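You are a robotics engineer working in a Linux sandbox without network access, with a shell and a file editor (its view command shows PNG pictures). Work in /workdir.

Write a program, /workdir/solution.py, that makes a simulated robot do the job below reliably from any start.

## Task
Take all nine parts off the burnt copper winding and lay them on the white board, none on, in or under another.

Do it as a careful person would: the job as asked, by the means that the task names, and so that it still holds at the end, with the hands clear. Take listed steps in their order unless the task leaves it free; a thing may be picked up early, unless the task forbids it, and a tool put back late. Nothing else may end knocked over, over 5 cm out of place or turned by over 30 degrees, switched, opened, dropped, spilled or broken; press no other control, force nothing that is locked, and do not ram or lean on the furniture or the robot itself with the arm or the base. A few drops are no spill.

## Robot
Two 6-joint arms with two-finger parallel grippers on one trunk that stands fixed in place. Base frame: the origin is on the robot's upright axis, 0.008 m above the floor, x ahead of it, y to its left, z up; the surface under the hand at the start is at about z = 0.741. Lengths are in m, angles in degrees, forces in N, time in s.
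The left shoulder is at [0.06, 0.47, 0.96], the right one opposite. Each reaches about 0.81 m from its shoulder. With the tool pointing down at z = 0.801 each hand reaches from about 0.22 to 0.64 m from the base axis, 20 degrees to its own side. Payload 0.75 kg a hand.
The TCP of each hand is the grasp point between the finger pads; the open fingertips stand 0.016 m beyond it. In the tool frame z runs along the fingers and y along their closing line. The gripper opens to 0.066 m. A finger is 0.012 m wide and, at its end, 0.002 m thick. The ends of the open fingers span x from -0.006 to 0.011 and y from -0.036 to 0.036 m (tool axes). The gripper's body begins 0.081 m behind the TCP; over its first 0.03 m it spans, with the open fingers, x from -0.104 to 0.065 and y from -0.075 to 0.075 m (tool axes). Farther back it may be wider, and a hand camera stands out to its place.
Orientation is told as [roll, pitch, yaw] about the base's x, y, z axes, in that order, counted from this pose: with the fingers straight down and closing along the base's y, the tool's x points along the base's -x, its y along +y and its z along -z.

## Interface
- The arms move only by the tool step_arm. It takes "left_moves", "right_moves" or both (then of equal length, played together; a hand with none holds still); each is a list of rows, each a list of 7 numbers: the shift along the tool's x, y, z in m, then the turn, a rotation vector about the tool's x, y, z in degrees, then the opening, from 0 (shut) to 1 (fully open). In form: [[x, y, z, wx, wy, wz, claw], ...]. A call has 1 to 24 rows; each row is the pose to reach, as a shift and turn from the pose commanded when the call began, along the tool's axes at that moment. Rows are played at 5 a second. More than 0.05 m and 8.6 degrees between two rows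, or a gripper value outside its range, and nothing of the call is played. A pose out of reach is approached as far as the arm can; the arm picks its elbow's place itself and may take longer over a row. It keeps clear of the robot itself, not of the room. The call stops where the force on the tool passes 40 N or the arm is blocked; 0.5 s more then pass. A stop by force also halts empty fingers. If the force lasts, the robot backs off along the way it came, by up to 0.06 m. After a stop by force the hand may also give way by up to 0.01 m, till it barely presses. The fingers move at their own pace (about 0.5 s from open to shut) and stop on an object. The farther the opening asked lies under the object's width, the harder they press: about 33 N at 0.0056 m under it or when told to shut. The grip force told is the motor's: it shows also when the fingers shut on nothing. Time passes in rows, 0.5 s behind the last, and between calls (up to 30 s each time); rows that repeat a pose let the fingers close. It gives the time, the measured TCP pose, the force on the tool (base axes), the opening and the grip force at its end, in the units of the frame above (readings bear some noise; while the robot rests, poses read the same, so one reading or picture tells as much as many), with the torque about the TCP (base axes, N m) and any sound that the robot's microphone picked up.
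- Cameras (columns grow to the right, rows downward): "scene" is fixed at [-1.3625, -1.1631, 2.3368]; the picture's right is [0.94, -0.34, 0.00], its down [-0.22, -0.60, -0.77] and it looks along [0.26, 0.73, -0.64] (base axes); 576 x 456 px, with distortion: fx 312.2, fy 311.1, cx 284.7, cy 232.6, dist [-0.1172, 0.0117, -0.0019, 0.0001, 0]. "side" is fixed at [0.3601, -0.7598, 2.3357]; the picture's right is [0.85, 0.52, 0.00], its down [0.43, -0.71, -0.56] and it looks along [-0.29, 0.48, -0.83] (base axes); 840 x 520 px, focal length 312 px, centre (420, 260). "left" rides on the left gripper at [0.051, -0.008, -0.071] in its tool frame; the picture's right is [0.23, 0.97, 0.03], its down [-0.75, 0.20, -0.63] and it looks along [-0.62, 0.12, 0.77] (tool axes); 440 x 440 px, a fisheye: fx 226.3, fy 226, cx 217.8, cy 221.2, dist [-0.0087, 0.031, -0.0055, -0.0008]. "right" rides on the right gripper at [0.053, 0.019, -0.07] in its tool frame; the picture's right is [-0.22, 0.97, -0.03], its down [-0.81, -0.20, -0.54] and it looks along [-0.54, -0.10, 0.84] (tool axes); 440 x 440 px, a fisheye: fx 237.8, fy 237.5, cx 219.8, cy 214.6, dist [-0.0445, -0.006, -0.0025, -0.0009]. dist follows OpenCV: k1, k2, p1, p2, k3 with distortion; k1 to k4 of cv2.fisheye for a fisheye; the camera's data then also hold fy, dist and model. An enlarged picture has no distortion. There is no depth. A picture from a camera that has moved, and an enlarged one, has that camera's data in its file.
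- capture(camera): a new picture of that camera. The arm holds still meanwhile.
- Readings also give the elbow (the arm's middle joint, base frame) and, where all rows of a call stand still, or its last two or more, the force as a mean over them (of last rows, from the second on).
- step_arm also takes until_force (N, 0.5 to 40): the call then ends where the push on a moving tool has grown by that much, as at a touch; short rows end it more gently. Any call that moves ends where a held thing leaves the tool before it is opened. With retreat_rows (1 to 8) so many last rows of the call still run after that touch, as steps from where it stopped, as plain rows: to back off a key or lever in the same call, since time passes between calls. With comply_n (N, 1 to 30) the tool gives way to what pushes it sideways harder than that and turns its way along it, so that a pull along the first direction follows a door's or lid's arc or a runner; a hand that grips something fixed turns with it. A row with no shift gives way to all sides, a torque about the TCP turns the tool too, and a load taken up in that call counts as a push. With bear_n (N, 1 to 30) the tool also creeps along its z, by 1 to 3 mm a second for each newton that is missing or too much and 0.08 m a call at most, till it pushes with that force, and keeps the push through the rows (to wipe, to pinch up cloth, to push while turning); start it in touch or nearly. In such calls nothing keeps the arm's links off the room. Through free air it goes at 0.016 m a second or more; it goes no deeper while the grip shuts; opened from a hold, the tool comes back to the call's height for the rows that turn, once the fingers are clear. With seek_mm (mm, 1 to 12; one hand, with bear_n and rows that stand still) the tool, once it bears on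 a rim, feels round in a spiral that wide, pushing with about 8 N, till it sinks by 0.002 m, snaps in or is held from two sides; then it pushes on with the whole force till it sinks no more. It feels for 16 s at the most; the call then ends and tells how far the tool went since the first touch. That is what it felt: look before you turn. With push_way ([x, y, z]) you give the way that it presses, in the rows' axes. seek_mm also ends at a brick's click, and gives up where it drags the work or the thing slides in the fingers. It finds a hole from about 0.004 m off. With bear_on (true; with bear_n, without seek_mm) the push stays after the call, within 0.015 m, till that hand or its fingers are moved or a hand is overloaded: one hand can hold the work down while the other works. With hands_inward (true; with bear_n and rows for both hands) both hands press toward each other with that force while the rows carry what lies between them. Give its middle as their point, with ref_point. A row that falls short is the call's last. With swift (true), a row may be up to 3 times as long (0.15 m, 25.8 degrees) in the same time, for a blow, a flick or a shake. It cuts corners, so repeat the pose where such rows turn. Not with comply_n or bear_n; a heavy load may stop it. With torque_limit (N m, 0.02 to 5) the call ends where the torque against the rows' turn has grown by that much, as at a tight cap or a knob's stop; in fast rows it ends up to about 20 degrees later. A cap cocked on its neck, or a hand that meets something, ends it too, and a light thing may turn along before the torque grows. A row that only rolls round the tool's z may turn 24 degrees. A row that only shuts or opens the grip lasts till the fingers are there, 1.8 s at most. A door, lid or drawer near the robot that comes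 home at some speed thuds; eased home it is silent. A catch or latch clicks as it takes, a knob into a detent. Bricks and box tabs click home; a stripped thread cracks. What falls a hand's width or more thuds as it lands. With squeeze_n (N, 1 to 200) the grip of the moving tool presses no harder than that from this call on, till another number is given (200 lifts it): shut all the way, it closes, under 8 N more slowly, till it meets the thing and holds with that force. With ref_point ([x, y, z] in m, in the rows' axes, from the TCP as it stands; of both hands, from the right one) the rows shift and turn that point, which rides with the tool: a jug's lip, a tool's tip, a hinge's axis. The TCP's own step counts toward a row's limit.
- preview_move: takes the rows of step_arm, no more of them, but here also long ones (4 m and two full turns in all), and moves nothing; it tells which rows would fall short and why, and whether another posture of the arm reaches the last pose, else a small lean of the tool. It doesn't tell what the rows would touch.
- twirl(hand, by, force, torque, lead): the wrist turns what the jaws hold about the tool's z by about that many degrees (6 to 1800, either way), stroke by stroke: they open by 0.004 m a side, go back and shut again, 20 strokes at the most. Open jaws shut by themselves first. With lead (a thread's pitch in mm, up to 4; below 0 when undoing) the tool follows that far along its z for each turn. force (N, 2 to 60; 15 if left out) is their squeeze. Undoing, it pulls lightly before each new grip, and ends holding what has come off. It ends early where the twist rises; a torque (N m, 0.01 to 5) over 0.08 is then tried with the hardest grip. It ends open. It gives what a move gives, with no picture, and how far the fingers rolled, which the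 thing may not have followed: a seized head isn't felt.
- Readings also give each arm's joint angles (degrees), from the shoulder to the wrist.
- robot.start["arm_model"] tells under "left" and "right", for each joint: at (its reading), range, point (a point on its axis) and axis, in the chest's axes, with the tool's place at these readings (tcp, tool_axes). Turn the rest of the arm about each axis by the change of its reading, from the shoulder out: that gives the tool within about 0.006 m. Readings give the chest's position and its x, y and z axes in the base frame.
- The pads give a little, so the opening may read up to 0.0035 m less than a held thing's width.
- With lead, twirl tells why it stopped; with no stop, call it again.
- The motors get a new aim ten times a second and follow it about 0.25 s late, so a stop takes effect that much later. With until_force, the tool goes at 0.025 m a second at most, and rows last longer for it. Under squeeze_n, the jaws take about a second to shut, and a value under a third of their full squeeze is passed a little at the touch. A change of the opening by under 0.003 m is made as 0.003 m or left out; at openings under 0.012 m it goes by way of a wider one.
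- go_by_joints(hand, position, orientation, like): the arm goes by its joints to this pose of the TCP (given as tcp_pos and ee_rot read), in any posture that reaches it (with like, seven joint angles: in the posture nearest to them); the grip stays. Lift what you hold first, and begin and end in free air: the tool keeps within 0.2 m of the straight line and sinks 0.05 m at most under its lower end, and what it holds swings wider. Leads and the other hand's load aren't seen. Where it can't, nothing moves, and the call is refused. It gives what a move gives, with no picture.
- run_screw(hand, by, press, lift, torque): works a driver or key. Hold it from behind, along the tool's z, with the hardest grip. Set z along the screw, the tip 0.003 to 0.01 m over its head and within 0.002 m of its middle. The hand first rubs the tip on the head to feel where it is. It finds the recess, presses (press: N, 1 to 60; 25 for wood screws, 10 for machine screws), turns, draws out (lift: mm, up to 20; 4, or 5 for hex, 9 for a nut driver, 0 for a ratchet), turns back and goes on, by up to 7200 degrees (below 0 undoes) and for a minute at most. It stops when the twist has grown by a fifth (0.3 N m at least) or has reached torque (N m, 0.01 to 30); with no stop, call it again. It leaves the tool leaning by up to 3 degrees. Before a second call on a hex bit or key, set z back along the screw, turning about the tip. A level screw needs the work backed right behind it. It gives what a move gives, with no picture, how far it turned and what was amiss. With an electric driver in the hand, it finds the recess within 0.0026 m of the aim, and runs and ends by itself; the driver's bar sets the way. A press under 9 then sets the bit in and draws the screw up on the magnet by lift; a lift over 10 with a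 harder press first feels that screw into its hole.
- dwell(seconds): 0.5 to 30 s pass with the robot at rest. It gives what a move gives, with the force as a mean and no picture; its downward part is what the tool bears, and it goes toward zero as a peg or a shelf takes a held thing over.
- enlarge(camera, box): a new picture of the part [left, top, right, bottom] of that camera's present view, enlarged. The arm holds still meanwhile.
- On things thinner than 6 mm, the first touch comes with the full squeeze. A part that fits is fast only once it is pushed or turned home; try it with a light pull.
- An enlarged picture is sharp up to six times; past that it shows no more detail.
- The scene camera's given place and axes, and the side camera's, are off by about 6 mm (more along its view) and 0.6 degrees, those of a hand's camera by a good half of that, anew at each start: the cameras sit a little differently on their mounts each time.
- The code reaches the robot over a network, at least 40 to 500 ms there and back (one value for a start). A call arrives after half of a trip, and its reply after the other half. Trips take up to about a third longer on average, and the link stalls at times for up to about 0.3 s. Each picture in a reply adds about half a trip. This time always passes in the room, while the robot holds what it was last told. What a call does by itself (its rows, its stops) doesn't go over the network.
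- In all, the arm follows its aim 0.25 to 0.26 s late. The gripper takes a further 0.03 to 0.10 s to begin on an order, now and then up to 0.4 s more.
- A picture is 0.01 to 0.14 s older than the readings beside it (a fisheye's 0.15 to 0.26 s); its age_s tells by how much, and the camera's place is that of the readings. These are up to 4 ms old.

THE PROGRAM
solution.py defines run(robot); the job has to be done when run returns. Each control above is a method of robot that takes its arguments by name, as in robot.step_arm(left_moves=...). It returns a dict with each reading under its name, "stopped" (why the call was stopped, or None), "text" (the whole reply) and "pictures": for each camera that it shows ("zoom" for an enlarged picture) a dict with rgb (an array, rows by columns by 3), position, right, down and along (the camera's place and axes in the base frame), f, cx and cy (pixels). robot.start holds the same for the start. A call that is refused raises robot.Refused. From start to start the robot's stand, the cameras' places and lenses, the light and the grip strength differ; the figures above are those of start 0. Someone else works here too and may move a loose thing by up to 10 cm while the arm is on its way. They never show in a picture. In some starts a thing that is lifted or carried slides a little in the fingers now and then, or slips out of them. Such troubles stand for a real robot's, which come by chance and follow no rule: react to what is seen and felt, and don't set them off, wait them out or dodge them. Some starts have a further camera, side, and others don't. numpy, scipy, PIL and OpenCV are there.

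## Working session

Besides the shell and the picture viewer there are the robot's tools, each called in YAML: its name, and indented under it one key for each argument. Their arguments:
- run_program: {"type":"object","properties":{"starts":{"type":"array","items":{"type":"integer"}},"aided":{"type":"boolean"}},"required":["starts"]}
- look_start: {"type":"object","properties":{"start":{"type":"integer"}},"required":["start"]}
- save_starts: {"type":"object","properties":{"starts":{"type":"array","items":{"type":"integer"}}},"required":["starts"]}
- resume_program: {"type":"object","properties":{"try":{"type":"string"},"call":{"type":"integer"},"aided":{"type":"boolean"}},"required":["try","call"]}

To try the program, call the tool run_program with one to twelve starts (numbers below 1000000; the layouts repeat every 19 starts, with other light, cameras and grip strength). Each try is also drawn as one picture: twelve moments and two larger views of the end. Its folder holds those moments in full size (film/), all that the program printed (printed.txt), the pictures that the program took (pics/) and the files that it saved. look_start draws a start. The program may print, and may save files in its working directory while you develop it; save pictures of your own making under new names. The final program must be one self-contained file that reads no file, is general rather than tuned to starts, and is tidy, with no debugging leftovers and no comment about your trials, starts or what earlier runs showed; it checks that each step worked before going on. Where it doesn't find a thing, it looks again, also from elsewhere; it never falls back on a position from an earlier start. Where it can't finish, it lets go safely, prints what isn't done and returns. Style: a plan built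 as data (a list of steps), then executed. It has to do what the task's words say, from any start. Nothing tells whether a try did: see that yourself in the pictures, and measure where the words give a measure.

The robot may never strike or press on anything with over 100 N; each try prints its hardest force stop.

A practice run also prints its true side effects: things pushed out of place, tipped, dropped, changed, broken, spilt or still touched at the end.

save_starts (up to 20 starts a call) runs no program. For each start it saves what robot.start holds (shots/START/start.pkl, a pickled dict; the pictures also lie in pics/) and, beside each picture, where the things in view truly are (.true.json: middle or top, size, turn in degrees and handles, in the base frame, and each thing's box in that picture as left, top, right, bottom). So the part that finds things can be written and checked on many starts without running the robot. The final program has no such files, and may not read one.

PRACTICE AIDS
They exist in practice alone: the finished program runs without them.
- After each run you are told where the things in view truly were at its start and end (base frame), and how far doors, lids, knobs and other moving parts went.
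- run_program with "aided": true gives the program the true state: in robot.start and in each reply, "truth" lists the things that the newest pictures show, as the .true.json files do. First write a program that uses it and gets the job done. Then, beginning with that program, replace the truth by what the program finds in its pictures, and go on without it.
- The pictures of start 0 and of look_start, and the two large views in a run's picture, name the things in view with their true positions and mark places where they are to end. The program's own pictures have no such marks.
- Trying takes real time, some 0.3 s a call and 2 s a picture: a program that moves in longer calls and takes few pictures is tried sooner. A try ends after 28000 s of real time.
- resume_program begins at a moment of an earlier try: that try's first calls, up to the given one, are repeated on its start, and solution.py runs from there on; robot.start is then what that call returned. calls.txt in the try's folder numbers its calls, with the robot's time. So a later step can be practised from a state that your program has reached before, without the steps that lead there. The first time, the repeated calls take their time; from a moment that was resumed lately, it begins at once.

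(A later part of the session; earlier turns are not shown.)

run_program:
  starts: [32,33,34,35,36,37,38,1013,20485,304117,555002,918273]

```text
start 32: the program ran to its end; ended at 847 s after 382 calls; force stops 0; side effects: none; picture: runs/011_start32/film.png
truly, at the start (base frame, m): white board top [0.413, -0.244, 0.746], turned -92.0 degrees; lower burnt coil middle [0.446, 0.172, 0.839], turned 58.0 degrees; lower burnt coil middle [0.369, 0.175, 0.839], turned 118.0 degrees; lower burnt coil middle [0.328, 0.109, 0.839], turned 178.0 degrees; lower burnt coil middle [0.364, 0.041, 0.839], turned -122.0 degrees; lower burnt coil middle [0.441, 0.039, 0.839], turned -62.0 degrees; upper burnt coil middle [0.407, 0.173, 0.852], turned 88.0 degrees; upper burnt coil middle [0.348, 0.142, 0.852], turned 148.0 degrees; upper burnt coil middle [0.346, 0.075, 0.852], turned -152.0 degrees; upper burnt coil middle [0.403, 0.04, 0.852], turned -92.0 degrees; green plug middle [0.287, 0.358, 0.743], turned 178.0 degrees; blue plug middle [0.247, 0.359, 0.743], turned 178.0 degrees; red plug middle [0.327, 0.356, 0.743], turned 178.0 degrees; black plug middle [0.367, 0.355, 0.743], turned 178.0 degrees; yellow plug middle [0.407, 0.354, 0.743], turned 178.0 degrees
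truly, at the end (base frame, m): white board top [0.413, -0.244, 0.746], turned -92.0 degrees; lower burnt coil middle [0.401, -0.286, 0.751], turned -1.0 degrees; lower burnt coil middle [0.553, -0.114, 0.751], turned -2.0 degrees; lower burnt coil middle [0.406, -0.191, 0.751], turned -2.0 degrees; lower burnt coil middle [0.284, -0.166, 0.751], turned 88.0 degrees; lower burnt coil middle [0.261, -0.351, 0.751], turned 88.0 degrees; upper burnt coil middle [0.535, -0.203, 0.754], turned -1.0 degrees; upper burnt coil middle [0.385, -0.377, 0.754], turned -180.0 degrees; upper burnt coil middle [0.533, -0.295, 0.754], turned -1.0 degrees; upper burnt coil middle [0.529, -0.379, 0.754], turned -2.0 degrees
While trying to tidy the board: the upper coil from 150 degrees is no longer where it was.
All nine coils lie apart on the board.

start 33: the program ran to its end; ended at 878 s after 399 calls; force stops 0; side effects: none; picture: runs/011_start33/film.png
truly, at the start (base frame, m): white board top [0.456, -0.213, 0.756], turned -89.0 degrees; lower burnt coil middle [0.469, 0.206, 0.851], turned 61.0 degrees; lower burnt coil middle [0.39, 0.205, 0.851], turned 121.0 degrees; lower burnt coil middle [0.352, 0.136, 0.851], turned -179.0 degrees; lower burnt coil middle [0.392, 0.068, 0.851], turned -119.0 degrees; lower burnt coil middle [0.471, 0.069, 0.851], turned -59.0 degrees; upper burnt coil middle [0.43, 0.206, 0.865], turned 91.0 degrees; upper burnt coil middle [0.371, 0.17, 0.865], turned 151.0 degrees; upper burnt coil middle [0.372, 0.102, 0.865], turned -149.0 degrees; upper burnt coil middle [0.432, 0.069, 0.865], turned -89.0 degrees; red plug middle [0.341, 0.383, 0.753], turned -179.0 degrees; green plug middle [0.301, 0.382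, 0.753], turned -179.0 degrees; black plug middle [0.381, 0.383, 0.753], turned -179.0 degrees; blue plug middle [0.261, 0.381, 0.753], turned -179.0 degrees; yellow plug middle [0.421, 0.384, 0.753], turned -179.0 degrees
truly, at the end (base frame, m): white board top [0.456, -0.213, 0.756], turned -89.0 degrees; lower burnt coil middle [0.591, -0.153, 0.762], turned -1.0 degrees; lower burnt coil middle [0.31, -0.246, 0.762], turned -89.0 degrees; lower burnt coil middle [0.332, -0.13, 0.762], turned -1.0 degrees; lower burnt coil middle [0.392, 0.068, 0.851], turned -119.0 degrees; lower burnt coil middle [0.461, -0.153, 0.762], turned 1.0 degrees; upper burnt coil middle [0.434, -0.248, 0.764], turned -179.0 degrees; upper burnt coil middle [0.419, -0.347, 0.764], turned 180.0 degrees; upper burnt coil middle [0.574, -0.244, 0.764], turned 2.0 degrees; upper burnt coil middle [0.566, -0.341, 0.762], turned 1.0 degrees; red plug middle [0.341, 0.383, 0.753], turned -179.0 degrees; green plug middle [0.301, 0.382, 0.753], turned -179.0 degrees; black plug middle [0.381, 0.383, 0.753], turned -179.0 degrees; blue plug middle [0.261, 0.381, 0.753], turned -179.0 degrees; yellow plug middle [0.421, 0.384, 0.753], turned -179.0 degrees
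While trying to take off the lower coil from 240 degrees: no hand can both grip the lower coil from 240 degrees and lay it down.
While trying to take off the lower coil from 240 degrees: no hand can both grip the lower coil from 240 degrees and lay it down.
While trying to take off the lower coil from 240 degrees: no hand can both grip the lower coil from 240 degrees and lay it down.
While trying to take off the lower coil from 240 degrees: no hand can both grip the lower coil from 240 degrees and lay it down.
While trying to take off the lower coil from 240 degrees: no hand can both grip the lower coil from 240 degrees and lay it down.
Could not take off the lower coil from 240 degrees.
While trying to check the board: no hand can both grip the lower coil from 240 degrees and lay it down.
While trying to check the board: no hand can both grip the lower coil from 240 degrees and lay it down.
While trying to check the board: no hand can both grip the lower coil from 240 degrees and lay it down.
While trying to check the board: no hand can both grip the lower coil from 240 degrees and lay it down.
While trying to check the board: no hand can both grip the lower coil from 240 degrees and lay it down.
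While trying to check the board: no hand can both grip the lower coil from 240 degrees and lay it down.
Could not check the board.
Not done: the lower coil from 240 degrees does not lie free on the board (it is seated).

start 34: the program ran to its end; ended at 768 s after 411 calls; force stops 0; side effects: none; picture: runs/011_start34/film.png
truly, at the start (base frame, m): white board top [0.424, -0.19, 0.748], turned -94.0 degrees; lower burnt coil middle [0.472, 0.221, 0.836], turned 56.0 degrees; lower burnt coil middle [0.399, 0.227, 0.836], turned 116.0 degrees; lower burnt coil middle [0.358, 0.167, 0.836], turned 176.0 degrees; lower burnt coil middle [0.389, 0.1, 0.836], turned -124.0 degrees; lower burnt coil middle [0.463, 0.095, 0.836], turned -64.0 degrees; upper burnt coil middle [0.436, 0.224, 0.849], turned 86.0 degrees; upper burnt coil middle [0.378, 0.197, 0.849], turned 146.0 degrees; upper burnt coil middle [0.374, 0.133, 0.849], turned -154.0 degrees; upper burnt coil middle [0.426, 0.097, 0.849], turned -94.0 degrees; green plug middle [0.324, 0.417, 0.745], turned 175.0 degrees; red plug middle [0.364, 0.414, 0.745], turned 175.0 degrees; blue plug middle [0.285, 0.42, 0.745], turned 175.0 degrees; black plug middle [0.404, 0.411, 0.745], turned 175.0 degrees; yellow plug middle [0.444, 0.408, 0.745], turned 175.0 degrees
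truly, at the end (base frame, m): white board top [0.424, -0.19, 0.748], turned -94.0 degrees; lower burnt coil middle [0.427, -0.237, 0.765], turned 104.0 degrees; lower burnt coil middle [0.428, -0.128, 0.753], turned -4.0 degrees; lower burnt coil middle [0.574, -0.067, 0.753], turned -3.0 degrees; lower burnt coil middle [0.3, -0.089, 0.753], turned 84.0 degrees; lower burnt coil middle [0.312, -0.223, 0.753], turned 174.0 degrees; upper burnt coil middle [0.553, -0.154, 0.756], turned -3.0 degrees; upper burnt coil middle [0.325, -0.315, 0.756], turned 175.0 degrees; upper burnt coil middle [0.544, -0.243, 0.756], turned -3.0 degrees; upper burnt coil middle [0.542, -0.33, 0.753], turned -4.0 degrees
While trying to tidy the board: the lower coil from 60 degrees has touched down early.
All nine coils lie apart on the board.

start 35: the program ran to its end; ended at 881 s after 448 calls; force stops 0; side effects: none; picture: runs/011_start35/film.png
truly, at the start (base frame, m): white board top [0.428, -0.235, 0.753], turned -92.0 degrees; lower burnt coil middle [0.463, 0.179, 0.843], turned 58.0 degrees; lower burnt coil middle [0.387, 0.182, 0.843], turned 118.0 degrees; lower burnt coil middle [0.347, 0.119, 0.843], turned 178.0 degrees; lower burnt coil middle [0.382, 0.052, 0.843], turned -122.0 degrees; lower burnt coil middle [0.457, 0.049, 0.843], turned -62.0 degrees; upper burnt coil middle [0.425, 0.181, 0.856], turned 88.0 degrees; upper burnt coil middle [0.367, 0.151, 0.856], turned 148.0 degrees; upper burnt coil middle [0.365, 0.085, 0.856], turned -152.0 degrees; upper burnt coil middle [0.42, 0.05, 0.856], turned -92.0 degrees; red plug middle [0.347, 0.366, 0.75], turned 177.0 degrees; green plug middle [0.307, 0.368, 0.75],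 turned 177.0 degrees; black plug middle [0.387, 0.364, 0.75], turned 177.0 degrees; blue plug middle [0.267, 0.369, 0.75], turned 177.0 degrees; yellow plug middle [0.427, 0.363, 0.75], turned 177.0 degrees
truly, at the end (base frame, m): white board top [0.428, -0.235, 0.753], turned -92.0 degrees; lower burnt coil middle [0.416, -0.279, 0.758], turned 178.0 degrees; lower burnt coil middle [0.417, -0.193, 0.758], turned 177.0 degrees; lower burnt coil middle [0.575, -0.106, 0.758], turned -2.0 degrees; lower burnt coil middle [0.301, -0.135, 0.758], turned 87.0 degrees; lower burnt coil middle [0.288, -0.346, 0.758], turned -92.0 degrees; upper burnt coil middle [0.553, -0.195, 0.76], turned -2.0 degrees; upper burnt coil middle [0.408, -0.368, 0.76], turned 179.0 degrees; upper burnt coil middle [0.548, -0.286, 0.76], turned -1.0 degrees; upper burnt coil middle [0.544, -0.372, 0.76], turned -1.0 degrees; green plug middle [0.307, 0.368, 0.75], turned 177.0 degrees; red plug middle [0.347, 0.366, 0.75], turned 177.0 degrees; blue plug middle [0.267, 0.369, 0.75], turned 177.0 degrees; black plug middle [0.387, 0.364, 0.75], turned 177.0 degrees; yellow plug middle [0.427, 0.363, 0.75], turned 177.0 degrees
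While trying to tidy the board: stopped in row 6 (right hand): the held thing left the tool; the commanded pose is now the measured one.
All nine coils lie apart on the board.

start 36: the program ran to its end; ended at 946 s after 392 calls; force stops 0; side effects: none; picture: runs/011_start36/film.png
truly, at the start (base frame, m): white board top [0.465, -0.225, 0.75], turned -90.0 degrees; lower burnt coil middle [0.482, 0.185, 0.832], turned 60.0 degrees; lower burnt coil middle [0.413, 0.185, 0.832], turned 120.0 degrees; lower burnt coil middle [0.379, 0.126, 0.832], turned 180.0 degrees; lower burnt coil middle [0.413, 0.066, 0.832], turned -120.0 degrees; upper burnt coil middle [0.448, 0.185, 0.844], turned 90.0 degrees; upper burnt coil middle [0.396, 0.155, 0.844], turned 150.0 degrees; upper burnt coil middle [0.396, 0.096, 0.844], turned -150.0 degrees; upper burnt coil middle [0.447, 0.065, 0.844], turned -90.0 degrees; red plug middle [0.363, 0.373, 0.747], turned 179.0 degrees; black plug middle [0.403, 0.372, 0.747], turned 179.0 degrees; green plug middle [0.323, 0.373, 0.747], turned 179.0 degrees; yellow plug middle [0.443, 0.372, 0.747], turned 179.0 degrees; blue plug middle [0.283, 0.373, 0.747], turned 179.0 degrees
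truly, at the end (base frame, m): white board top [0.465, -0.225, 0.75], turned -90.0 degrees; lower burnt coil middle [0.479, -0.285, 0.755], turned -3.0 degrees; lower burnt coil middle [0.361, -0.267, 0.755], turned -1.0 degrees; lower burnt coil middle [0.472, -0.195, 0.755], turned -3.0 degrees; lower burnt coil middle [0.335, -0.134, 0.755], turned 89.0 degrees; lower burnt coil middle [0.319, -0.357, 0.755], turned -178.0 degrees; upper burnt coil middle [0.598, -0.206, 0.757], turned -3.0 degrees; upper burnt coil middle [0.442, -0.363, 0.757], turned 175.0 degrees; upper burnt coil middle [0.599, -0.285, 0.757], turned 0.0 degrees; upper burnt coil middle [0.578, -0.364, 0.755], turned 0.0 degrees
All nine coils lie apart on the board.

start 37: the program ran to its end; ended at 811 s after 376 calls; force stops 0; side effects: none; picture: runs/011_start37/film.png
truly, at the start (base frame, m): white board top [0.419, -0.193, 0.757], turned -95.0 degrees; lower burnt coil middle [0.469, 0.216, 0.843], turned 55.0 degrees; lower burnt coil middle [0.397, 0.222, 0.843], turned 115.0 degrees; lower burnt coil middle [0.356, 0.163, 0.843], turned 175.0 degrees; lower burnt coil middle [0.387, 0.098, 0.843], turned -125.0 degrees; lower burnt coil middle [0.459, 0.092, 0.843], turned -65.0 degrees; upper burnt coil middle [0.433, 0.22, 0.855], turned 85.0 degrees; upper burnt coil middle [0.376, 0.193, 0.855], turned 145.0 degrees; upper burnt coil middle [0.371, 0.13, 0.855], turned -155.0 degrees; upper burnt coil middle [0.423, 0.095, 0.855], turned -95.0 degrees; green plug middle [0.323, 0.414, 0.754], turned 175.0 degrees; red plug middle [0.362, 0.41, 0.754], turned 175.0 degrees; blue plug middle [0.283, 0.417, 0.754], turned 175.0 degrees; black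 plug middle [0.402, 0.407, 0.754], turned 175.0 degrees; yellow plug middle [0.442, 0.404, 0.754], turned 175.0 degrees
truly, at the end (base frame, m): white board top [0.419, -0.193, 0.757], turned -95.0 degrees; lower burnt coil middle [0.27, -0.313, 0.762], turned -7.0 degrees; lower burnt coil middle [0.302, -0.228, 0.762], turned 177.0 degrees; lower burnt coil middle [0.422, -0.15, 0.762], turned 175.0 degrees; lower burnt coil middle [0.296, -0.089, 0.762], turned 85.0 degrees; lower burnt coil middle [0.411, -0.236, 0.762], turned 175.0 degrees; upper burnt coil middle [0.549, -0.16, 0.764], turned -5.0 degrees; upper burnt coil middle [0.399, -0.323, 0.764], turned 174.0 degrees; upper burnt coil middle [0.539, -0.247, 0.764], turned -6.0 degrees; upper burnt coil middle [0.533, -0.334, 0.762], turned -5.0 degrees
All nine coils lie apart on the board.

start 38: the program ran to its end; ended at 747 s after 388 calls; force stops 0; side effects: none; picture: runs/011_start38/film.png
truly, at the start (base frame, m): white board top [0.48, -0.185, 0.741], turned -90.0 degrees; lower burnt coil middle [0.499, 0.234, 0.836], turned 60.0 degrees; lower burnt coil middle [0.42, 0.234, 0.836], turned 120.0 degrees; lower burnt coil middle [0.38, 0.165, 0.836], turned -180.0 degrees; lower burnt coil middle [0.42, 0.097, 0.836], turned -120.0 degrees; lower burnt coil middle [0.499, 0.097, 0.836], turned -60.0 degrees; upper burnt coil middle [0.459, 0.234, 0.85], turned 90.0 degrees; upper burnt coil middle [0.4, 0.199, 0.85], turned 150.0 degrees; upper burnt coil middle [0.4, 0.131, 0.85], turned -150.0 degrees; upper burnt coil middle [0.46, 0.097, 0.85], turned -90.0 degrees
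truly, at the end (base frame, m): white board top [0.48, -0.185, 0.741], turned -90.0 degrees; lower burnt coil middle [0.618, -0.122, 0.747], turned -1.0 degrees; lower burnt coil middle [0.329, -0.215, 0.747], turned -92.0 degrees; lower burnt coil middle [0.487, -0.053, 0.747], turned 0.0 degrees; lower burnt coil middle [0.33, -0.069, 0.747], turned 89.0 degrees; lower burnt coil middle [0.475, -0.143, 0.747], turned 0.0 degrees; upper burnt coil middle [0.443, -0.23, 0.75], turned 0.0 degrees; upper burnt coil middle [0.445, -0.319, 0.75], turned 180.0 degrees; upper burnt coil middle [0.605, -0.218, 0.75], turned 0.0 degrees; upper burnt coil middle [0.595, -0.314, 0.747], turned -1.0 degrees; red plug middle [0.373, 0.412, 0.738], turned 180.0 degrees
All nine coils lie apart on the board.

start 1013: the program ran to its end; ended at 860 s after 443 calls; force stops 0; side effects: none; picture: runs/011_start1013/film.png
truly, at the start (base frame, m): white board top [0.521, -0.239, 0.745], turned -87.0 degrees; lower burnt coil middle [0.519, 0.18, 0.84], turned 63.0 degrees; lower burnt coil middle [0.44, 0.176, 0.84], turned 123.0 degrees; lower burnt coil middle [0.404, 0.105, 0.84], turned -177.0 degrees; lower burnt coil middle [0.447, 0.039, 0.84], turned -117.0 degrees; lower burnt coil middle [0.526, 0.043, 0.84], turned -57.0 degrees; upper burnt coil middle [0.479, 0.178, 0.854], turned 93.0 degrees; upper burnt coil middle [0.422, 0.14, 0.854], turned 153.0 degrees; upper burnt coil middle [0.425, 0.072, 0.854], turned -147.0 degrees; upper burnt coil middle [0.486, 0.041, 0.854], turned -87.0 degrees; green plug middle [0.345, 0.349, 0.742], turned -178.0 degrees; blue plug middle [0.305, 0.347, 0.742], turned -178.0 degrees; red plug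 middle [0.385, 0.351, 0.742], turned -178.0 degrees; black plug middle [0.424, 0.353, 0.742], turned -178.0 degrees; yellow plug middle [0.464, 0.356, 0.742], turned -178.0 degrees
truly, at the end (base frame, m): white board top [0.521, -0.239, 0.745], turned -87.0 degrees; lower burnt coil middle [0.376, -0.364, 0.751], turned -87.0 degrees; lower burnt coil middle [0.513, -0.191, 0.751], turned 5.0 degrees; lower burnt coil middle [0.632, -0.094, 0.751], turned 3.0 degrees; lower burnt coil middle [0.389, -0.157, 0.763], turned -86.0 degrees; lower burnt coil middle [0.638, -0.193, 0.751], turned 3.0 degrees; upper burnt coil middle [0.493, -0.286, 0.753], turned -176.0 degrees; upper burnt coil middle [0.64, -0.278, 0.753], turned 3.0 degrees; upper burnt coil middle [0.497, -0.372, 0.753], turned 3.0 degrees; upper burnt coil middle [0.651, -0.366, 0.753], turned 3.0 degrees; green plug middle [0.345, 0.349, 0.742], turned -178.0 degrees; blue plug middle [0.305, 0.347, 0.742], turned -178.0 degrees; red plug middle [0.385, 0.351, 0.742], turned -178.0 degrees; black plug middle [0.424, 0.353, 0.742], turned -178.0 degrees; yellow plug middle [0.464, 0.356, 0.742], turned -178.0 degrees
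While trying to tidy the board: the upper coil from 270 degrees is no longer where it was.
All nine coils lie apart on the board.

start 20485: the program ran to its end; ended at 898 s after 391 calls; force stops 0; side effects: none; picture: runs/011_start20485/film.png
truly, at the start (base frame, m): white board top [0.385, -0.113, 0.754], turned -92.0 degrees; lower burnt coil middle [0.421, 0.302, 0.847], turned 58.0 degrees; lower burnt coil middle [0.343, 0.306, 0.847], turned 118.0 degrees; lower burnt coil middle [0.302, 0.24, 0.847], turned 178.0 degrees; lower burnt coil middle [0.338, 0.172, 0.847], turned -122.0 degrees; lower burnt coil middle [0.415, 0.169, 0.847], turned -62.0 degrees; upper burnt coil middle [0.382, 0.304, 0.86], turned 88.0 degrees; upper burnt coil middle [0.323, 0.273, 0.86], turned 148.0 degrees; upper burnt coil middle [0.32, 0.206, 0.86], turned -152.0 degrees; upper burnt coil middle [0.377, 0.17, 0.86], turned -92.0 degrees; yellow plug middle [0.383, 0.484, 0.751], turned 177.0 degrees; black plug middle [0.343, 0.486, 0.751], turned 177.0 degrees; red plug middle [0.303, 0.488, 0.751], turned 177.0 degrees; green plug middle [0.263, 0.489, 0.751], turned 177.0 degrees; blue plug middle [0.223, 0.491, 0.751], turned 177.0 degrees
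truly, at the end (base frame, m): white board top [0.385, -0.113, 0.754], turned -92.0 degrees; lower burnt coil middle [0.522, -0.07, 0.759], turned 176.0 degrees; lower burnt coil middle [0.24, -0.155, 0.759], turned 87.0 degrees; lower burnt coil middle [0.405, 0.019, 0.759], turned -2.0 degrees; lower burnt coil middle [0.262, -0.013, 0.759], turned 87.0 degrees; lower burnt coil middle [0.403, -0.07, 0.759], turned 176.0 degrees; upper burnt coil middle [0.366, -0.158, 0.759], turned -3.0 degrees; upper burnt coil middle [0.355, -0.245, 0.762], turned 176.0 degrees; upper burnt coil middle [0.506, -0.163, 0.759], turned 178.0 degrees; upper burnt coil middle [0.501, -0.249, 0.759], turned 178.0 degrees
All nine coils lie apart on the board.

start 304117: the program ran to its end; ended at 793 s after 404 calls; force stops 0; side effects: none; picture: runs/011_start304117/film.png
truly, at the start (base frame, m): white board top [0.385, -0.113, 0.754], turned -92.0 degrees; lower burnt coil middle [0.421, 0.302, 0.847], turned 58.0 degrees; lower burnt coil middle [0.343, 0.306, 0.847], turned 118.0 degrees; lower burnt coil middle [0.302, 0.24, 0.847], turned 178.0 degrees; lower burnt coil middle [0.338, 0.172, 0.847], turned -122.0 degrees; lower burnt coil middle [0.415, 0.169, 0.847], turned -62.0 degrees; upper burnt coil middle [0.382, 0.304, 0.86], turned 88.0 degrees; upper burnt coil middle [0.323, 0.273, 0.86], turned 148.0 degrees; upper burnt coil middle [0.32, 0.206, 0.86], turned -152.0 degrees; upper burnt coil middle [0.377, 0.17, 0.86], turned -92.0 degrees; red plug middle [0.303, 0.488, 0.751], turned 177.0 degrees; black plug middle [0.343, 0.486, 0.751], turned 177.0 degrees; green plug middle [0.263, 0.489, 0.751], turned 177.0 degrees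; yellow plug middle [0.383, 0.484, 0.751], turned 177.0 degrees; blue plug middle [0.223, 0.491, 0.751], turned 177.0 degrees
truly, at the end (base frame, m): white board top [0.385, -0.113, 0.754], turned -92.0 degrees; lower burnt coil middle [0.519, -0.073, 0.759], turned 178.0 degrees; lower burnt coil middle [0.497, 0.014, 0.759], turned 176.0 degrees; lower burnt coil middle [0.24, -0.144, 0.759], turned 90.0 degrees; lower burnt coil middle [0.278, -0.018, 0.759], turned 86.0 degrees; lower burnt coil middle [0.4, -0.069, 0.759], turned -2.0 degrees; upper burnt coil middle [0.355, -0.156, 0.759], turned -2.0 degrees; upper burnt coil middle [0.348, -0.244, 0.762], turned -3.0 degrees; upper burnt coil middle [0.509, -0.163, 0.759], turned -2.0 degrees; upper burnt coil middle [0.5, -0.251, 0.762], turned -2.0 degrees; black plug middle [0.343, 0.486, 0.751], turned 177.0 degrees; red plug middle [0.303, 0.488, 0.751], turned 177.0 degrees; yellow plug middle [0.383, 0.484, 0.751], turned 177.0 degrees; green plug middle [0.263, 0.489, 0.751], turned 177.0 degrees; blue plug middle [0.223, 0.491, 0.751], turned 177.0 degrees
All nine coils lie apart on the board.

start 555002: the program ran to its end; ended at 763 s after 385 calls; force stops 0; side effects: none; picture: runs/011_start555002/film.png
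truly, at the start (base frame, m): white board top [0.418, -0.319, 0.758], turned -96.0 degrees; lower burnt coil middle [0.48, 0.092, 0.847], turned 54.0 degrees; lower burnt coil middle [0.405, 0.1, 0.847], turned 114.0 degrees; lower burnt coil middle [0.361, 0.039, 0.847], turned 174.0 degrees; lower burnt coil middle [0.391, -0.029, 0.847], turned -126.0 degrees; lower burnt coil middle [0.466, -0.037, 0.847], turned -66.0 degrees; upper burnt coil middle [0.442, 0.096, 0.86], turned 84.0 degrees; upper burnt coil middle [0.383, 0.07, 0.86], turned 144.0 degrees; upper burnt coil middle [0.376, 0.005, 0.86], turned -156.0 degrees; upper burnt coil middle [0.428, -0.033, 0.86], turned -96.0 degrees; green plug middle [0.337, 0.291, 0.755], turned 173.0 degrees; red plug middle [0.377, 0.286, 0.755], turned 173.0 degrees; blue plug middle [0.297, 0.295, 0.755], turned 173.0 degrees; black plug middle [0.416, 0.282, 0.755], turned 173.0 degrees; yellow plug middle [0.456, 0.278, 0.755], turned 173.0 degrees
truly, at the end (base frame, m): white board top [0.418, -0.319, 0.758], turned -96.0 degrees; lower burnt coil middle [0.557, -0.288, 0.763], turned 173.0 degrees; lower burnt coil middle [0.444, -0.278, 0.763], turned -6.0 degrees; lower burnt coil middle [0.575, -0.2, 0.763], turned -6.0 degrees; lower burnt coil middle [0.297, -0.218, 0.763], turned 84.0 degrees; lower burnt coil middle [0.27, -0.401, 0.784], turned 83.0 degrees; upper burnt coil middle [0.396, -0.36, 0.763], turned -6.0 degrees; upper burnt coil middle [0.384, -0.447, 0.763], turned -7.0 degrees; upper burnt coil middle [0.532, -0.377, 0.765], turned -7.0 degrees; upper burnt coil middle [0.527, -0.465, 0.765], turned -6.0 degrees; blue plug middle [0.297, 0.295, 0.755], turned 173.0 degrees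; green plug middle [0.337, 0.291, 0.755], turned 173.0 degrees; red plug middle [0.377, 0.286, 0.755], turned 173.0 degrees; black plug middle [0.416, 0.282, 0.755], turned 173.0 degrees; yellow plug middle [0.456, 0.278, 0.755], turned 173.0 degrees
While trying to tidy the board: stopped in row 6 (right hand): the held thing left the tool; the commanded pose is now the measured one.
All nine coils lie apart on the board.

start 918273: the program ran to its end; ended at 791 s after 386 calls; force stops 0; side effects: none; picture: runs/011_start918273/film.png
truly, at the start (base frame, m): white board top [0.385, -0.113, 0.754], turned -92.0 degrees; lower burnt coil middle [0.421, 0.302, 0.847], turned 58.0 degrees; lower burnt coil middle [0.343, 0.306, 0.847], turned 118.0 degrees; lower burnt coil middle [0.302, 0.24, 0.847], turned 178.0 degrees; lower burnt coil middle [0.338, 0.172, 0.847], turned -122.0 degrees; lower burnt coil middle [0.415, 0.169, 0.847], turned -62.0 degrees; upper burnt coil middle [0.382, 0.304, 0.86], turned 88.0 degrees; upper burnt coil middle [0.323, 0.273, 0.86], turned 148.0 degrees; upper burnt coil middle [0.32, 0.206, 0.86], turned -152.0 degrees; upper burnt coil middle [0.377, 0.17, 0.86], turned -92.0 degrees; yellow plug middle [0.383, 0.484, 0.751], turned 177.0 degrees; black plug middle [0.343, 0.486, 0.751], turned 177.0 degrees; red plug middle [0.303, 0.488, 0.751], turned 177.0 degrees; green plug middle [0.263, 0.489, 0.751], turned 177.0 degrees; blue plug middle [0.223, 0.491, 0.751], turned 177.0 degrees
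truly, at the end (base frame, m): white board top [0.385, -0.113, 0.754], turned -92.0 degrees; lower burnt coil middle [0.522, -0.075, 0.759], turned -3.0 degrees; lower burnt coil middle [0.24, -0.222, 0.759], turned 88.0 degrees; lower burnt coil middle [0.526, 0.01, 0.759], turned 176.0 degrees; lower burnt coil middle [0.279, -0.014, 0.759], turned 72.0 degrees; lower burnt coil middle [0.4, -0.071, 0.759], turned 177.0 degrees; upper burnt coil middle [0.355, -0.158, 0.759], turned 177.0 degrees; upper burnt coil middle [0.353, -0.247, 0.762], turned -3.0 degrees; upper burnt coil middle [0.504, -0.164, 0.759], turned 178.0 degrees; upper burnt coil middle [0.503, -0.251, 0.759], turned 178.0 degrees; black plug middle [0.343, 0.486, 0.751], turned 177.0 degrees; red plug middle [0.303, 0.488, 0.751], turned 177.0 degrees; yellow plug middle [0.383, 0.484, 0.751], turned 177.0 degrees; green plug middle [0.263, 0.489, 0.751], turned 177.0 degrees; blue plug middle [0.223, 0.491, 0.751], turned 177.0 degrees
While trying to tidy the board: the upper coil from 150 degrees is no longer where it was.
All nine coils lie apart on the board.
```

```bash
cd /workdir && ls . src dev && wc -l src/* && cat src/h_plan.py
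```

```text
.:
build.sh
dev
final.sh
mont.py
pics
runs
shots
solution.py
src
start0
tmp

dev:
base0.py
cam.py
e.py
ed.py
ends.py
exp1.py
exp2.py
fit0.py
held.py
layouts.py
lays.py
only_survey.py
rp.py
snap.py
t1.py
t10.py
t11.py
t12.py
t13.py
t14.py
t15.py
t16.py
t17.py
t18.py
t19.py
t2.py
t20.py
t3.py
t4.py
t5.py
t6.py
t7.py
t8.py
t9.py
tr.sh
widths.py
wrap.py
x_stray.py

src:
a_geometry.py
b_shapes.py
c_arm.py
d_vision.py
e_find.py
f_room.py
g_coils.py
h_plan.py
i_steps.py
  107 src/a_geometry.py
  174 src/b_shapes.py
  151 src/c_arm.py
  308 src/d_vision.py
  110 src/e_find.py
   69 src/f_room.py
  213 src/g_coils.py
  216 src/h_plan.py
  336 src/i_steps.py
 1684 total


# ---------------------------------------------------------------- planning moves

Laying = namedtuple("Laying", "cost pose path")
PARKED = np.array([0.0, -8, 85, 0, 98, 0])
GRIP_OPENING, RELEASE_OPENING = 0.030, 0.022
STAND_OFF = 0.05
LOWERING = MM * np.array([55, 40, 28, 18, 10, 4])
ROCKING = 0.008  # by so much a coil moves toward its head if it rocks onto it
JOINT_WEIGHTS = np.array([1, 1, 0.7, 0.3, 0.4, 0.25])


@dataclass
class Hold:
    coil: Coil
    grip: np.ndarray  # the tool's pose in the coil's frame
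    index: int  # the gripped point of the wire
    close: bool = False  # whether the coil is to go close to the others
    hanging: bool = False  # whether it has rolled between the pads and hangs down
    setbacks: int = 0  # troubles met since it was gripped


def cheapest(costs, test, count=1, most=3000):
    """The indices of the cheapest candidates that pass a test, which is run on a batch at a time."""
    order = np.argsort(costs)[:min(np.isfinite(costs).sum(), most)]
    passed = []
    for first in range(0, len(order), 100):
        batch = order[first:first + 100]
        passed += list(batch[test(batch)])
        if len(passed) >= count:
            break
    return passed[:count]


def route(bench, arm, goal):
    """The corners of a short, clear way in joint space."""
    start = arm.aim
    needed = np.minimum(travel_room(bench, arm, np.array([start, goal])) - 2 * MM, 0.02)
    shares = np.sort(RANDOM.beta(0.4, 0.4, (300, 2, 1)), axis=1)
    corners = start + shares * (goal - start)
    corners += RANDOM.uniform(0, 1, (300, 2, 1)) ** 2 * (PARKED - corners) * (0, 1, 1, 0.5, 0.5, 0)
    corners += RANDOM.normal(size=corners.shape) * RANDOM.uniform(0, 10, (300, 1, 1))
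    corners[0] = np.linspace(start, goal, 4)[1:3]
    ways = np.concatenate([np.tile(start, (300, 1, 1)), corners, np.tile(goal, (300, 1, 1))], 1)
    lengths = np.linalg.norm(np.diff(ways, axis=1) * JOINT_WEIGHTS, axis=2)
    for index in np.argsort(lengths.sum(1)):
        if index and not np.isfinite(arm.strain(corners[index])).all():
            continue
        done = np.r_[0, np.cumsum(lengths[index])]
        marks = np.linspace(0, done[-1], int(done[-1] / 1.5) + 2)
        joints = np.stack([np.interp(marks, done, joint) for joint in ways[index].T], 1)
        wanted = np.minimum(np.minimum(needed[0] + 0.001 * marks, needed[1] + 0.001 * marks[::-1]), 0.02)
        if (travel_room(bench, arm, joints) >= wanted).all():
            return ways[index, 1:]
    raise Trouble(f"no clear way for the {arm.side} arm")


def viewpoint(bench, arm, target, distance, earlier):
    """Joints at which the camera looks down at a point, past the fingers and unlike the earlier views."""
    circle = np.arange(0, 360, 30)
    slant, bearing, roll, factor = grid(np.arange(0, 51, 10), circle, circle, (1, 1.25, 1.5))
    sight = turn(Z, bearing) @ turn(Y, slant) @ turn(Z, roll) @ shift(z=distance * factor) @ DOWN
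    eyes = frame(origin=target) @ sight
    joints = bench.joints(arm, eyes @ turn(Y, 15) @ frame(origin=-place(arm.mount)))
    costs = arm.strain(joints) + (slant / 25) ** 2 + 3 * (factor - 1)
    costs += np.linalg.norm((joints - arm.aim) * JOINT_WEIGHTS, axis=1) / 60
    for view in earlier:
        apart = np.linalg.norm(place(eyes) - place(bench.camera(view)), axis=1) / distance
        costs += 4 * np.maximum(1 - apart / 0.5, 0) + np.maximum(1 - np.abs(joints[:, 5] - view.joints[5]) / 70, 0)
    best = cheapest(costs, lambda batch: travel_room(bench, arm, joints[batch]) > 0.03)
    if not best:
        raise Trouble(f"no place for the {arm.side} hand to look from")
    return joints[best[0]]


def lift_height(bench, coil):
    """How far a coil has to rise to come clear of everything round it."""
    heights = np.arange(0.055, 0.22, 0.005)
    clear = coil_room(bench, coil, shift(z=heights) @ coil.pose) > 0.012
    return heights[clear.argmax() if clear.any() else -1]


def grip_options(bench, coil):
    """Grips across the coil's wire, each as deep as the fingertips have room for: their places along the
    wire, the tool's poses in the coil's frame, and their costs."""
    seated = coil.state == "seated"
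    indices = [coil.crown] if seated else np.arange(2, len(coil.line) - 2, 2)
    index, roll, tilt = grid(indices, np.arange(-180, 180, 7.5 if seated else 15), np.arange(-40, 41, 10))
    along = coil.tangents[index]
    across = unit(X - along * along[:, :1])
    bars = frame(np.stack([along, across, np.cross(along, across)], -1), coil.wire[index])
    bars = bars @ turn(X, roll) @ turn(Y, tilt)
    upright = lean(coil.pose @ bars) < 62
    index, tilt, bars = index[upright], tilt[upright], bars[upright]
    depths = MM * np.arange(3, 16.1, 0.5)
    z, x, y = grid(depths, (-HALF_TIP, HALF_TIP), np.array([-1, -0.45, 0.45, 1]) * (GRIP_OPENING / 2 + MM))
    tips = clearance(bench, carry(coil.pose @ bars, np.stack([x, y, z], 1)), coil).reshape(len(bars), len(depths), -1)
    fitting = np.cumprod(tips.min(2) > TOUCH, axis=1).sum(1)
    depth = depths[fitting - 1]
    torque = np.cross(coil.points.mean(0) - coil.points[index], Z)[:, None] @ (coil.pose @ bars)[:, :3, :3]
    costs = (tilt / 30) ** 2 + (lean(coil.pose @ bars) / 50) ** 2
    if seated:
        costs += np.where(depth > 11 * MM, (16 - depth / MM) / 2, np.inf)
    else:
        costs += np.where(fitting > 0, (8 * MM / depth) ** 2, np.inf)
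        costs += ((torque[:, 0] / (0.06, 0.015, 0.04)) ** 2).sum(1)
    grips = [bars @ turn(Z, flip) @ frame(origin=depth[:, None] * Z - FINGERTIP) for flip in (0, 180)]
    return np.tile(index, 2), np.vstack(grips), np.tile(costs, 2)


def holds(bench, arm, coil, options):
    """The best few unlike grips that this arm can reach, approach and lift, each after its cost."""
    index, grips, costs = options
    tools = coil.pose @ grips
    stages = [tools, tools @ shift(z=-STAND_OFF / 3), tools @ shift(z=-STAND_OFF),
              shift(z=lift_height(bench, coil)) @ tools]
    joints = bench.joints(arm, np.array(stages))
    costs = costs + arm.strain(joints).mean(0) + np.abs(joints[0, :, 5]) / 300
    fingers, own = finger_points(GRIP_OPENING), cKDTree(coil.wire)

    def clear(batch):
        spared = own.query(carry(grips[batch], fingers))[0].min(1) > coil.radius + 3 * MM
        return spared & (room(bench, arm, joints[:, batch], GRIP_OPENING, coil).min(0) > 0)

    chosen = []
    for best in cheapest(costs, clear, count=150):
        if all(np.linalg.norm(between(grips[best], grips[other])[1]) > 14 for other in chosen):
            chosen.append(best)
    return [(costs[best], Hold(coil, grips[best], index[best])) for best in chosen[:12]]


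def crowding(bench, outline):
    """How much a rectangle is in the way: how far it lies from the board's corner farthest from the
    stator and the robot."""
    away = np.sign(bench.state[BOARD_Y] - bench.state[STATOR_Y])
    corners = carry(inverse(bench.board), outline)
    return -40 * (away * corners[..., 1]).min(-1) - 25 * corners[..., 0].min(-1)


def places(bench, coil, close):
    """Free places on the board and their costs: either close to the other coils, or roomy."""
    step, yaws = (0.008, np.arange(0, 360, 90)) if close else (0.02, np.arange(0, 360, 15))
    x, y, yaw = grid(*(np.arange(-half + 0.04, half - 0.04, step) for half in bench.board_half), yaws)
    poses = np.vstack([bench.board @ shift(x, y) @ turn(Z, yaw) @ rest for rest in coil.rests])
    outlines = coil.outline(poses)
    rocking = (coil.layer == "lower") & (poses[:, 2, 0] > 0.95)
    outlines[rocking, 2:] += ROCKING * poses[rocking, None, :3, 2]
    margin, apart = board_margin(bench, outlines), neighbour_gap(bench, coil, outlines)
    spare = np.min([margin, apart, outlines[..., 0].min(1) - DECK_FRONT + 0.01], axis=0)
    if close:
        costs = crowding(bench, outlines) + 1500 * np.maximum(0.018 - spare, 0)
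    else:
        costs = 12 * np.maximum(1 - spare / 0.05, 0) ** 2 + rocking
    return poses[spare > 0.008], costs[spare > 0.008]


def plan_laying(bench, arm, hold, free_places):
    """The best way to lay a held coil on one of the places, or None.

    A hand that leans far cannot get low enough, and its lower finger would drag the coil along. So the
    legs' ends touch down first, and the head is lowered on an arc while the wire rolls between the pads.
    For a coil that hangs, the arc begins nearly upright over its far side."""
    coil, (poses, costs) = hold.coil, free_places
    bar, foot = coil.wire[hold.index], coil.wire[0] * (1, 0, 1)
    rolls, far = ((0, 15, 30, 45, 60), foot) if abs(coil.tangents[hold.index, 1]) > 0.9 else ((0,), bar * (1, -1, 1))
    hinge = unit(np.cross(bar - far, X))
    hand = hand_balls(RELEASE_OPENING, place(arm.mount))
    best = None
    for rest, roll, hang in product(coil.rests, rolls, (75, 55, 0) if hold.hanging else (0,)):
        sense, sweep = np.sign(rest[2, 0]), max(roll, hang)
        rolled = about(bar, turn(Y, sense * roll)) @ hold.grip
        on_feet = rest[2, 2] > -0.3
        tilts = np.arange(0, 14 if on_feet else 0.1, 0.5)
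        raised = about(foot, turn(Y, sense * tilts)) @ rolled
        fitting = (carry(rest @ raised, hand[:, :3])[..., 2] - hand[:, 3]).min(1) > -TOUCH
        if not fitting.any() or sweep and not on_feet:
            continue
        tilt, release = tilts[fitting.argmax()], raised[fitting.argmax()]
        arc = carry(about(far, turn(hinge, sense * (tilt + np.linspace(sweep, 0, sweep // 4 + 1)))), bar[None])[:, 0]
        descent = frame(origin=arc - arc[-1]) @ release
        alike = np.flatnonzero(poses[:, 2, :3] @ rest[2, :3] > 0.999)
        if lean(rest @ release) > 58 or not len(alike):
            continue
        first, last = poses[alike] @ descent[0], poses[alike] @ release
        joints = bench.joints(arm, np.array([shift(z=LOWERING[0]) @ first, first, last, last @ shift(z=-STAND_OFF)]))
        total = costs[alike] + arm.strain(joints).mean(0) + roll / 30 + tilt / 8 - hang / 5
        total += (max(lean(rest @ release) - 40, 0) / 8) ** 2
        total[total >= (best.cost if best else np.inf)] = np.inf

        def clear(batch):
            return room(bench, arm, joints[:, batch], RELEASE_OPENING, coil).min(0) > 0

        for index in cheapest(total, clear, most=600):
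            pose = poses[alike[index]]
            best = Laying(total[index], pose, np.vstack([shift(z=LOWERING) @ first[index], pose @ descent]))
    return best


def plan_transfer(bench, coil):
    """The arm and the hold with which a coil is best taken and then laid down."""
    options = grip_options(bench, coil)
    for close in (True, False) if coil.state == "lying" else (False,):
        plans, free_places = [], places(bench, coil, close)
        least = np.min(free_places[1], initial=np.inf)
        for arm in bench.arms:
            for cost, hold in holds(bench, arm, coil, options):
                cost += sum(2 for side, grip in coil.failed_grips
                            if side == arm.side and np.linalg.norm(between(grip, hold.grip)[1]) < 20)
                if cost + least < min((plan[0] for plan in plans), default=np.inf):
                    laying = plan_laying(bench, arm, hold, free_places)
                    if laying:
                        plans.append((cost + laying.cost, arm, replace(hold, close=close)))
        if plans:
            return min(plans, key=lambda plan: plan[0])[1:]
    raise Trouble(f"no hand can both grip {coil} and lay it down")
```

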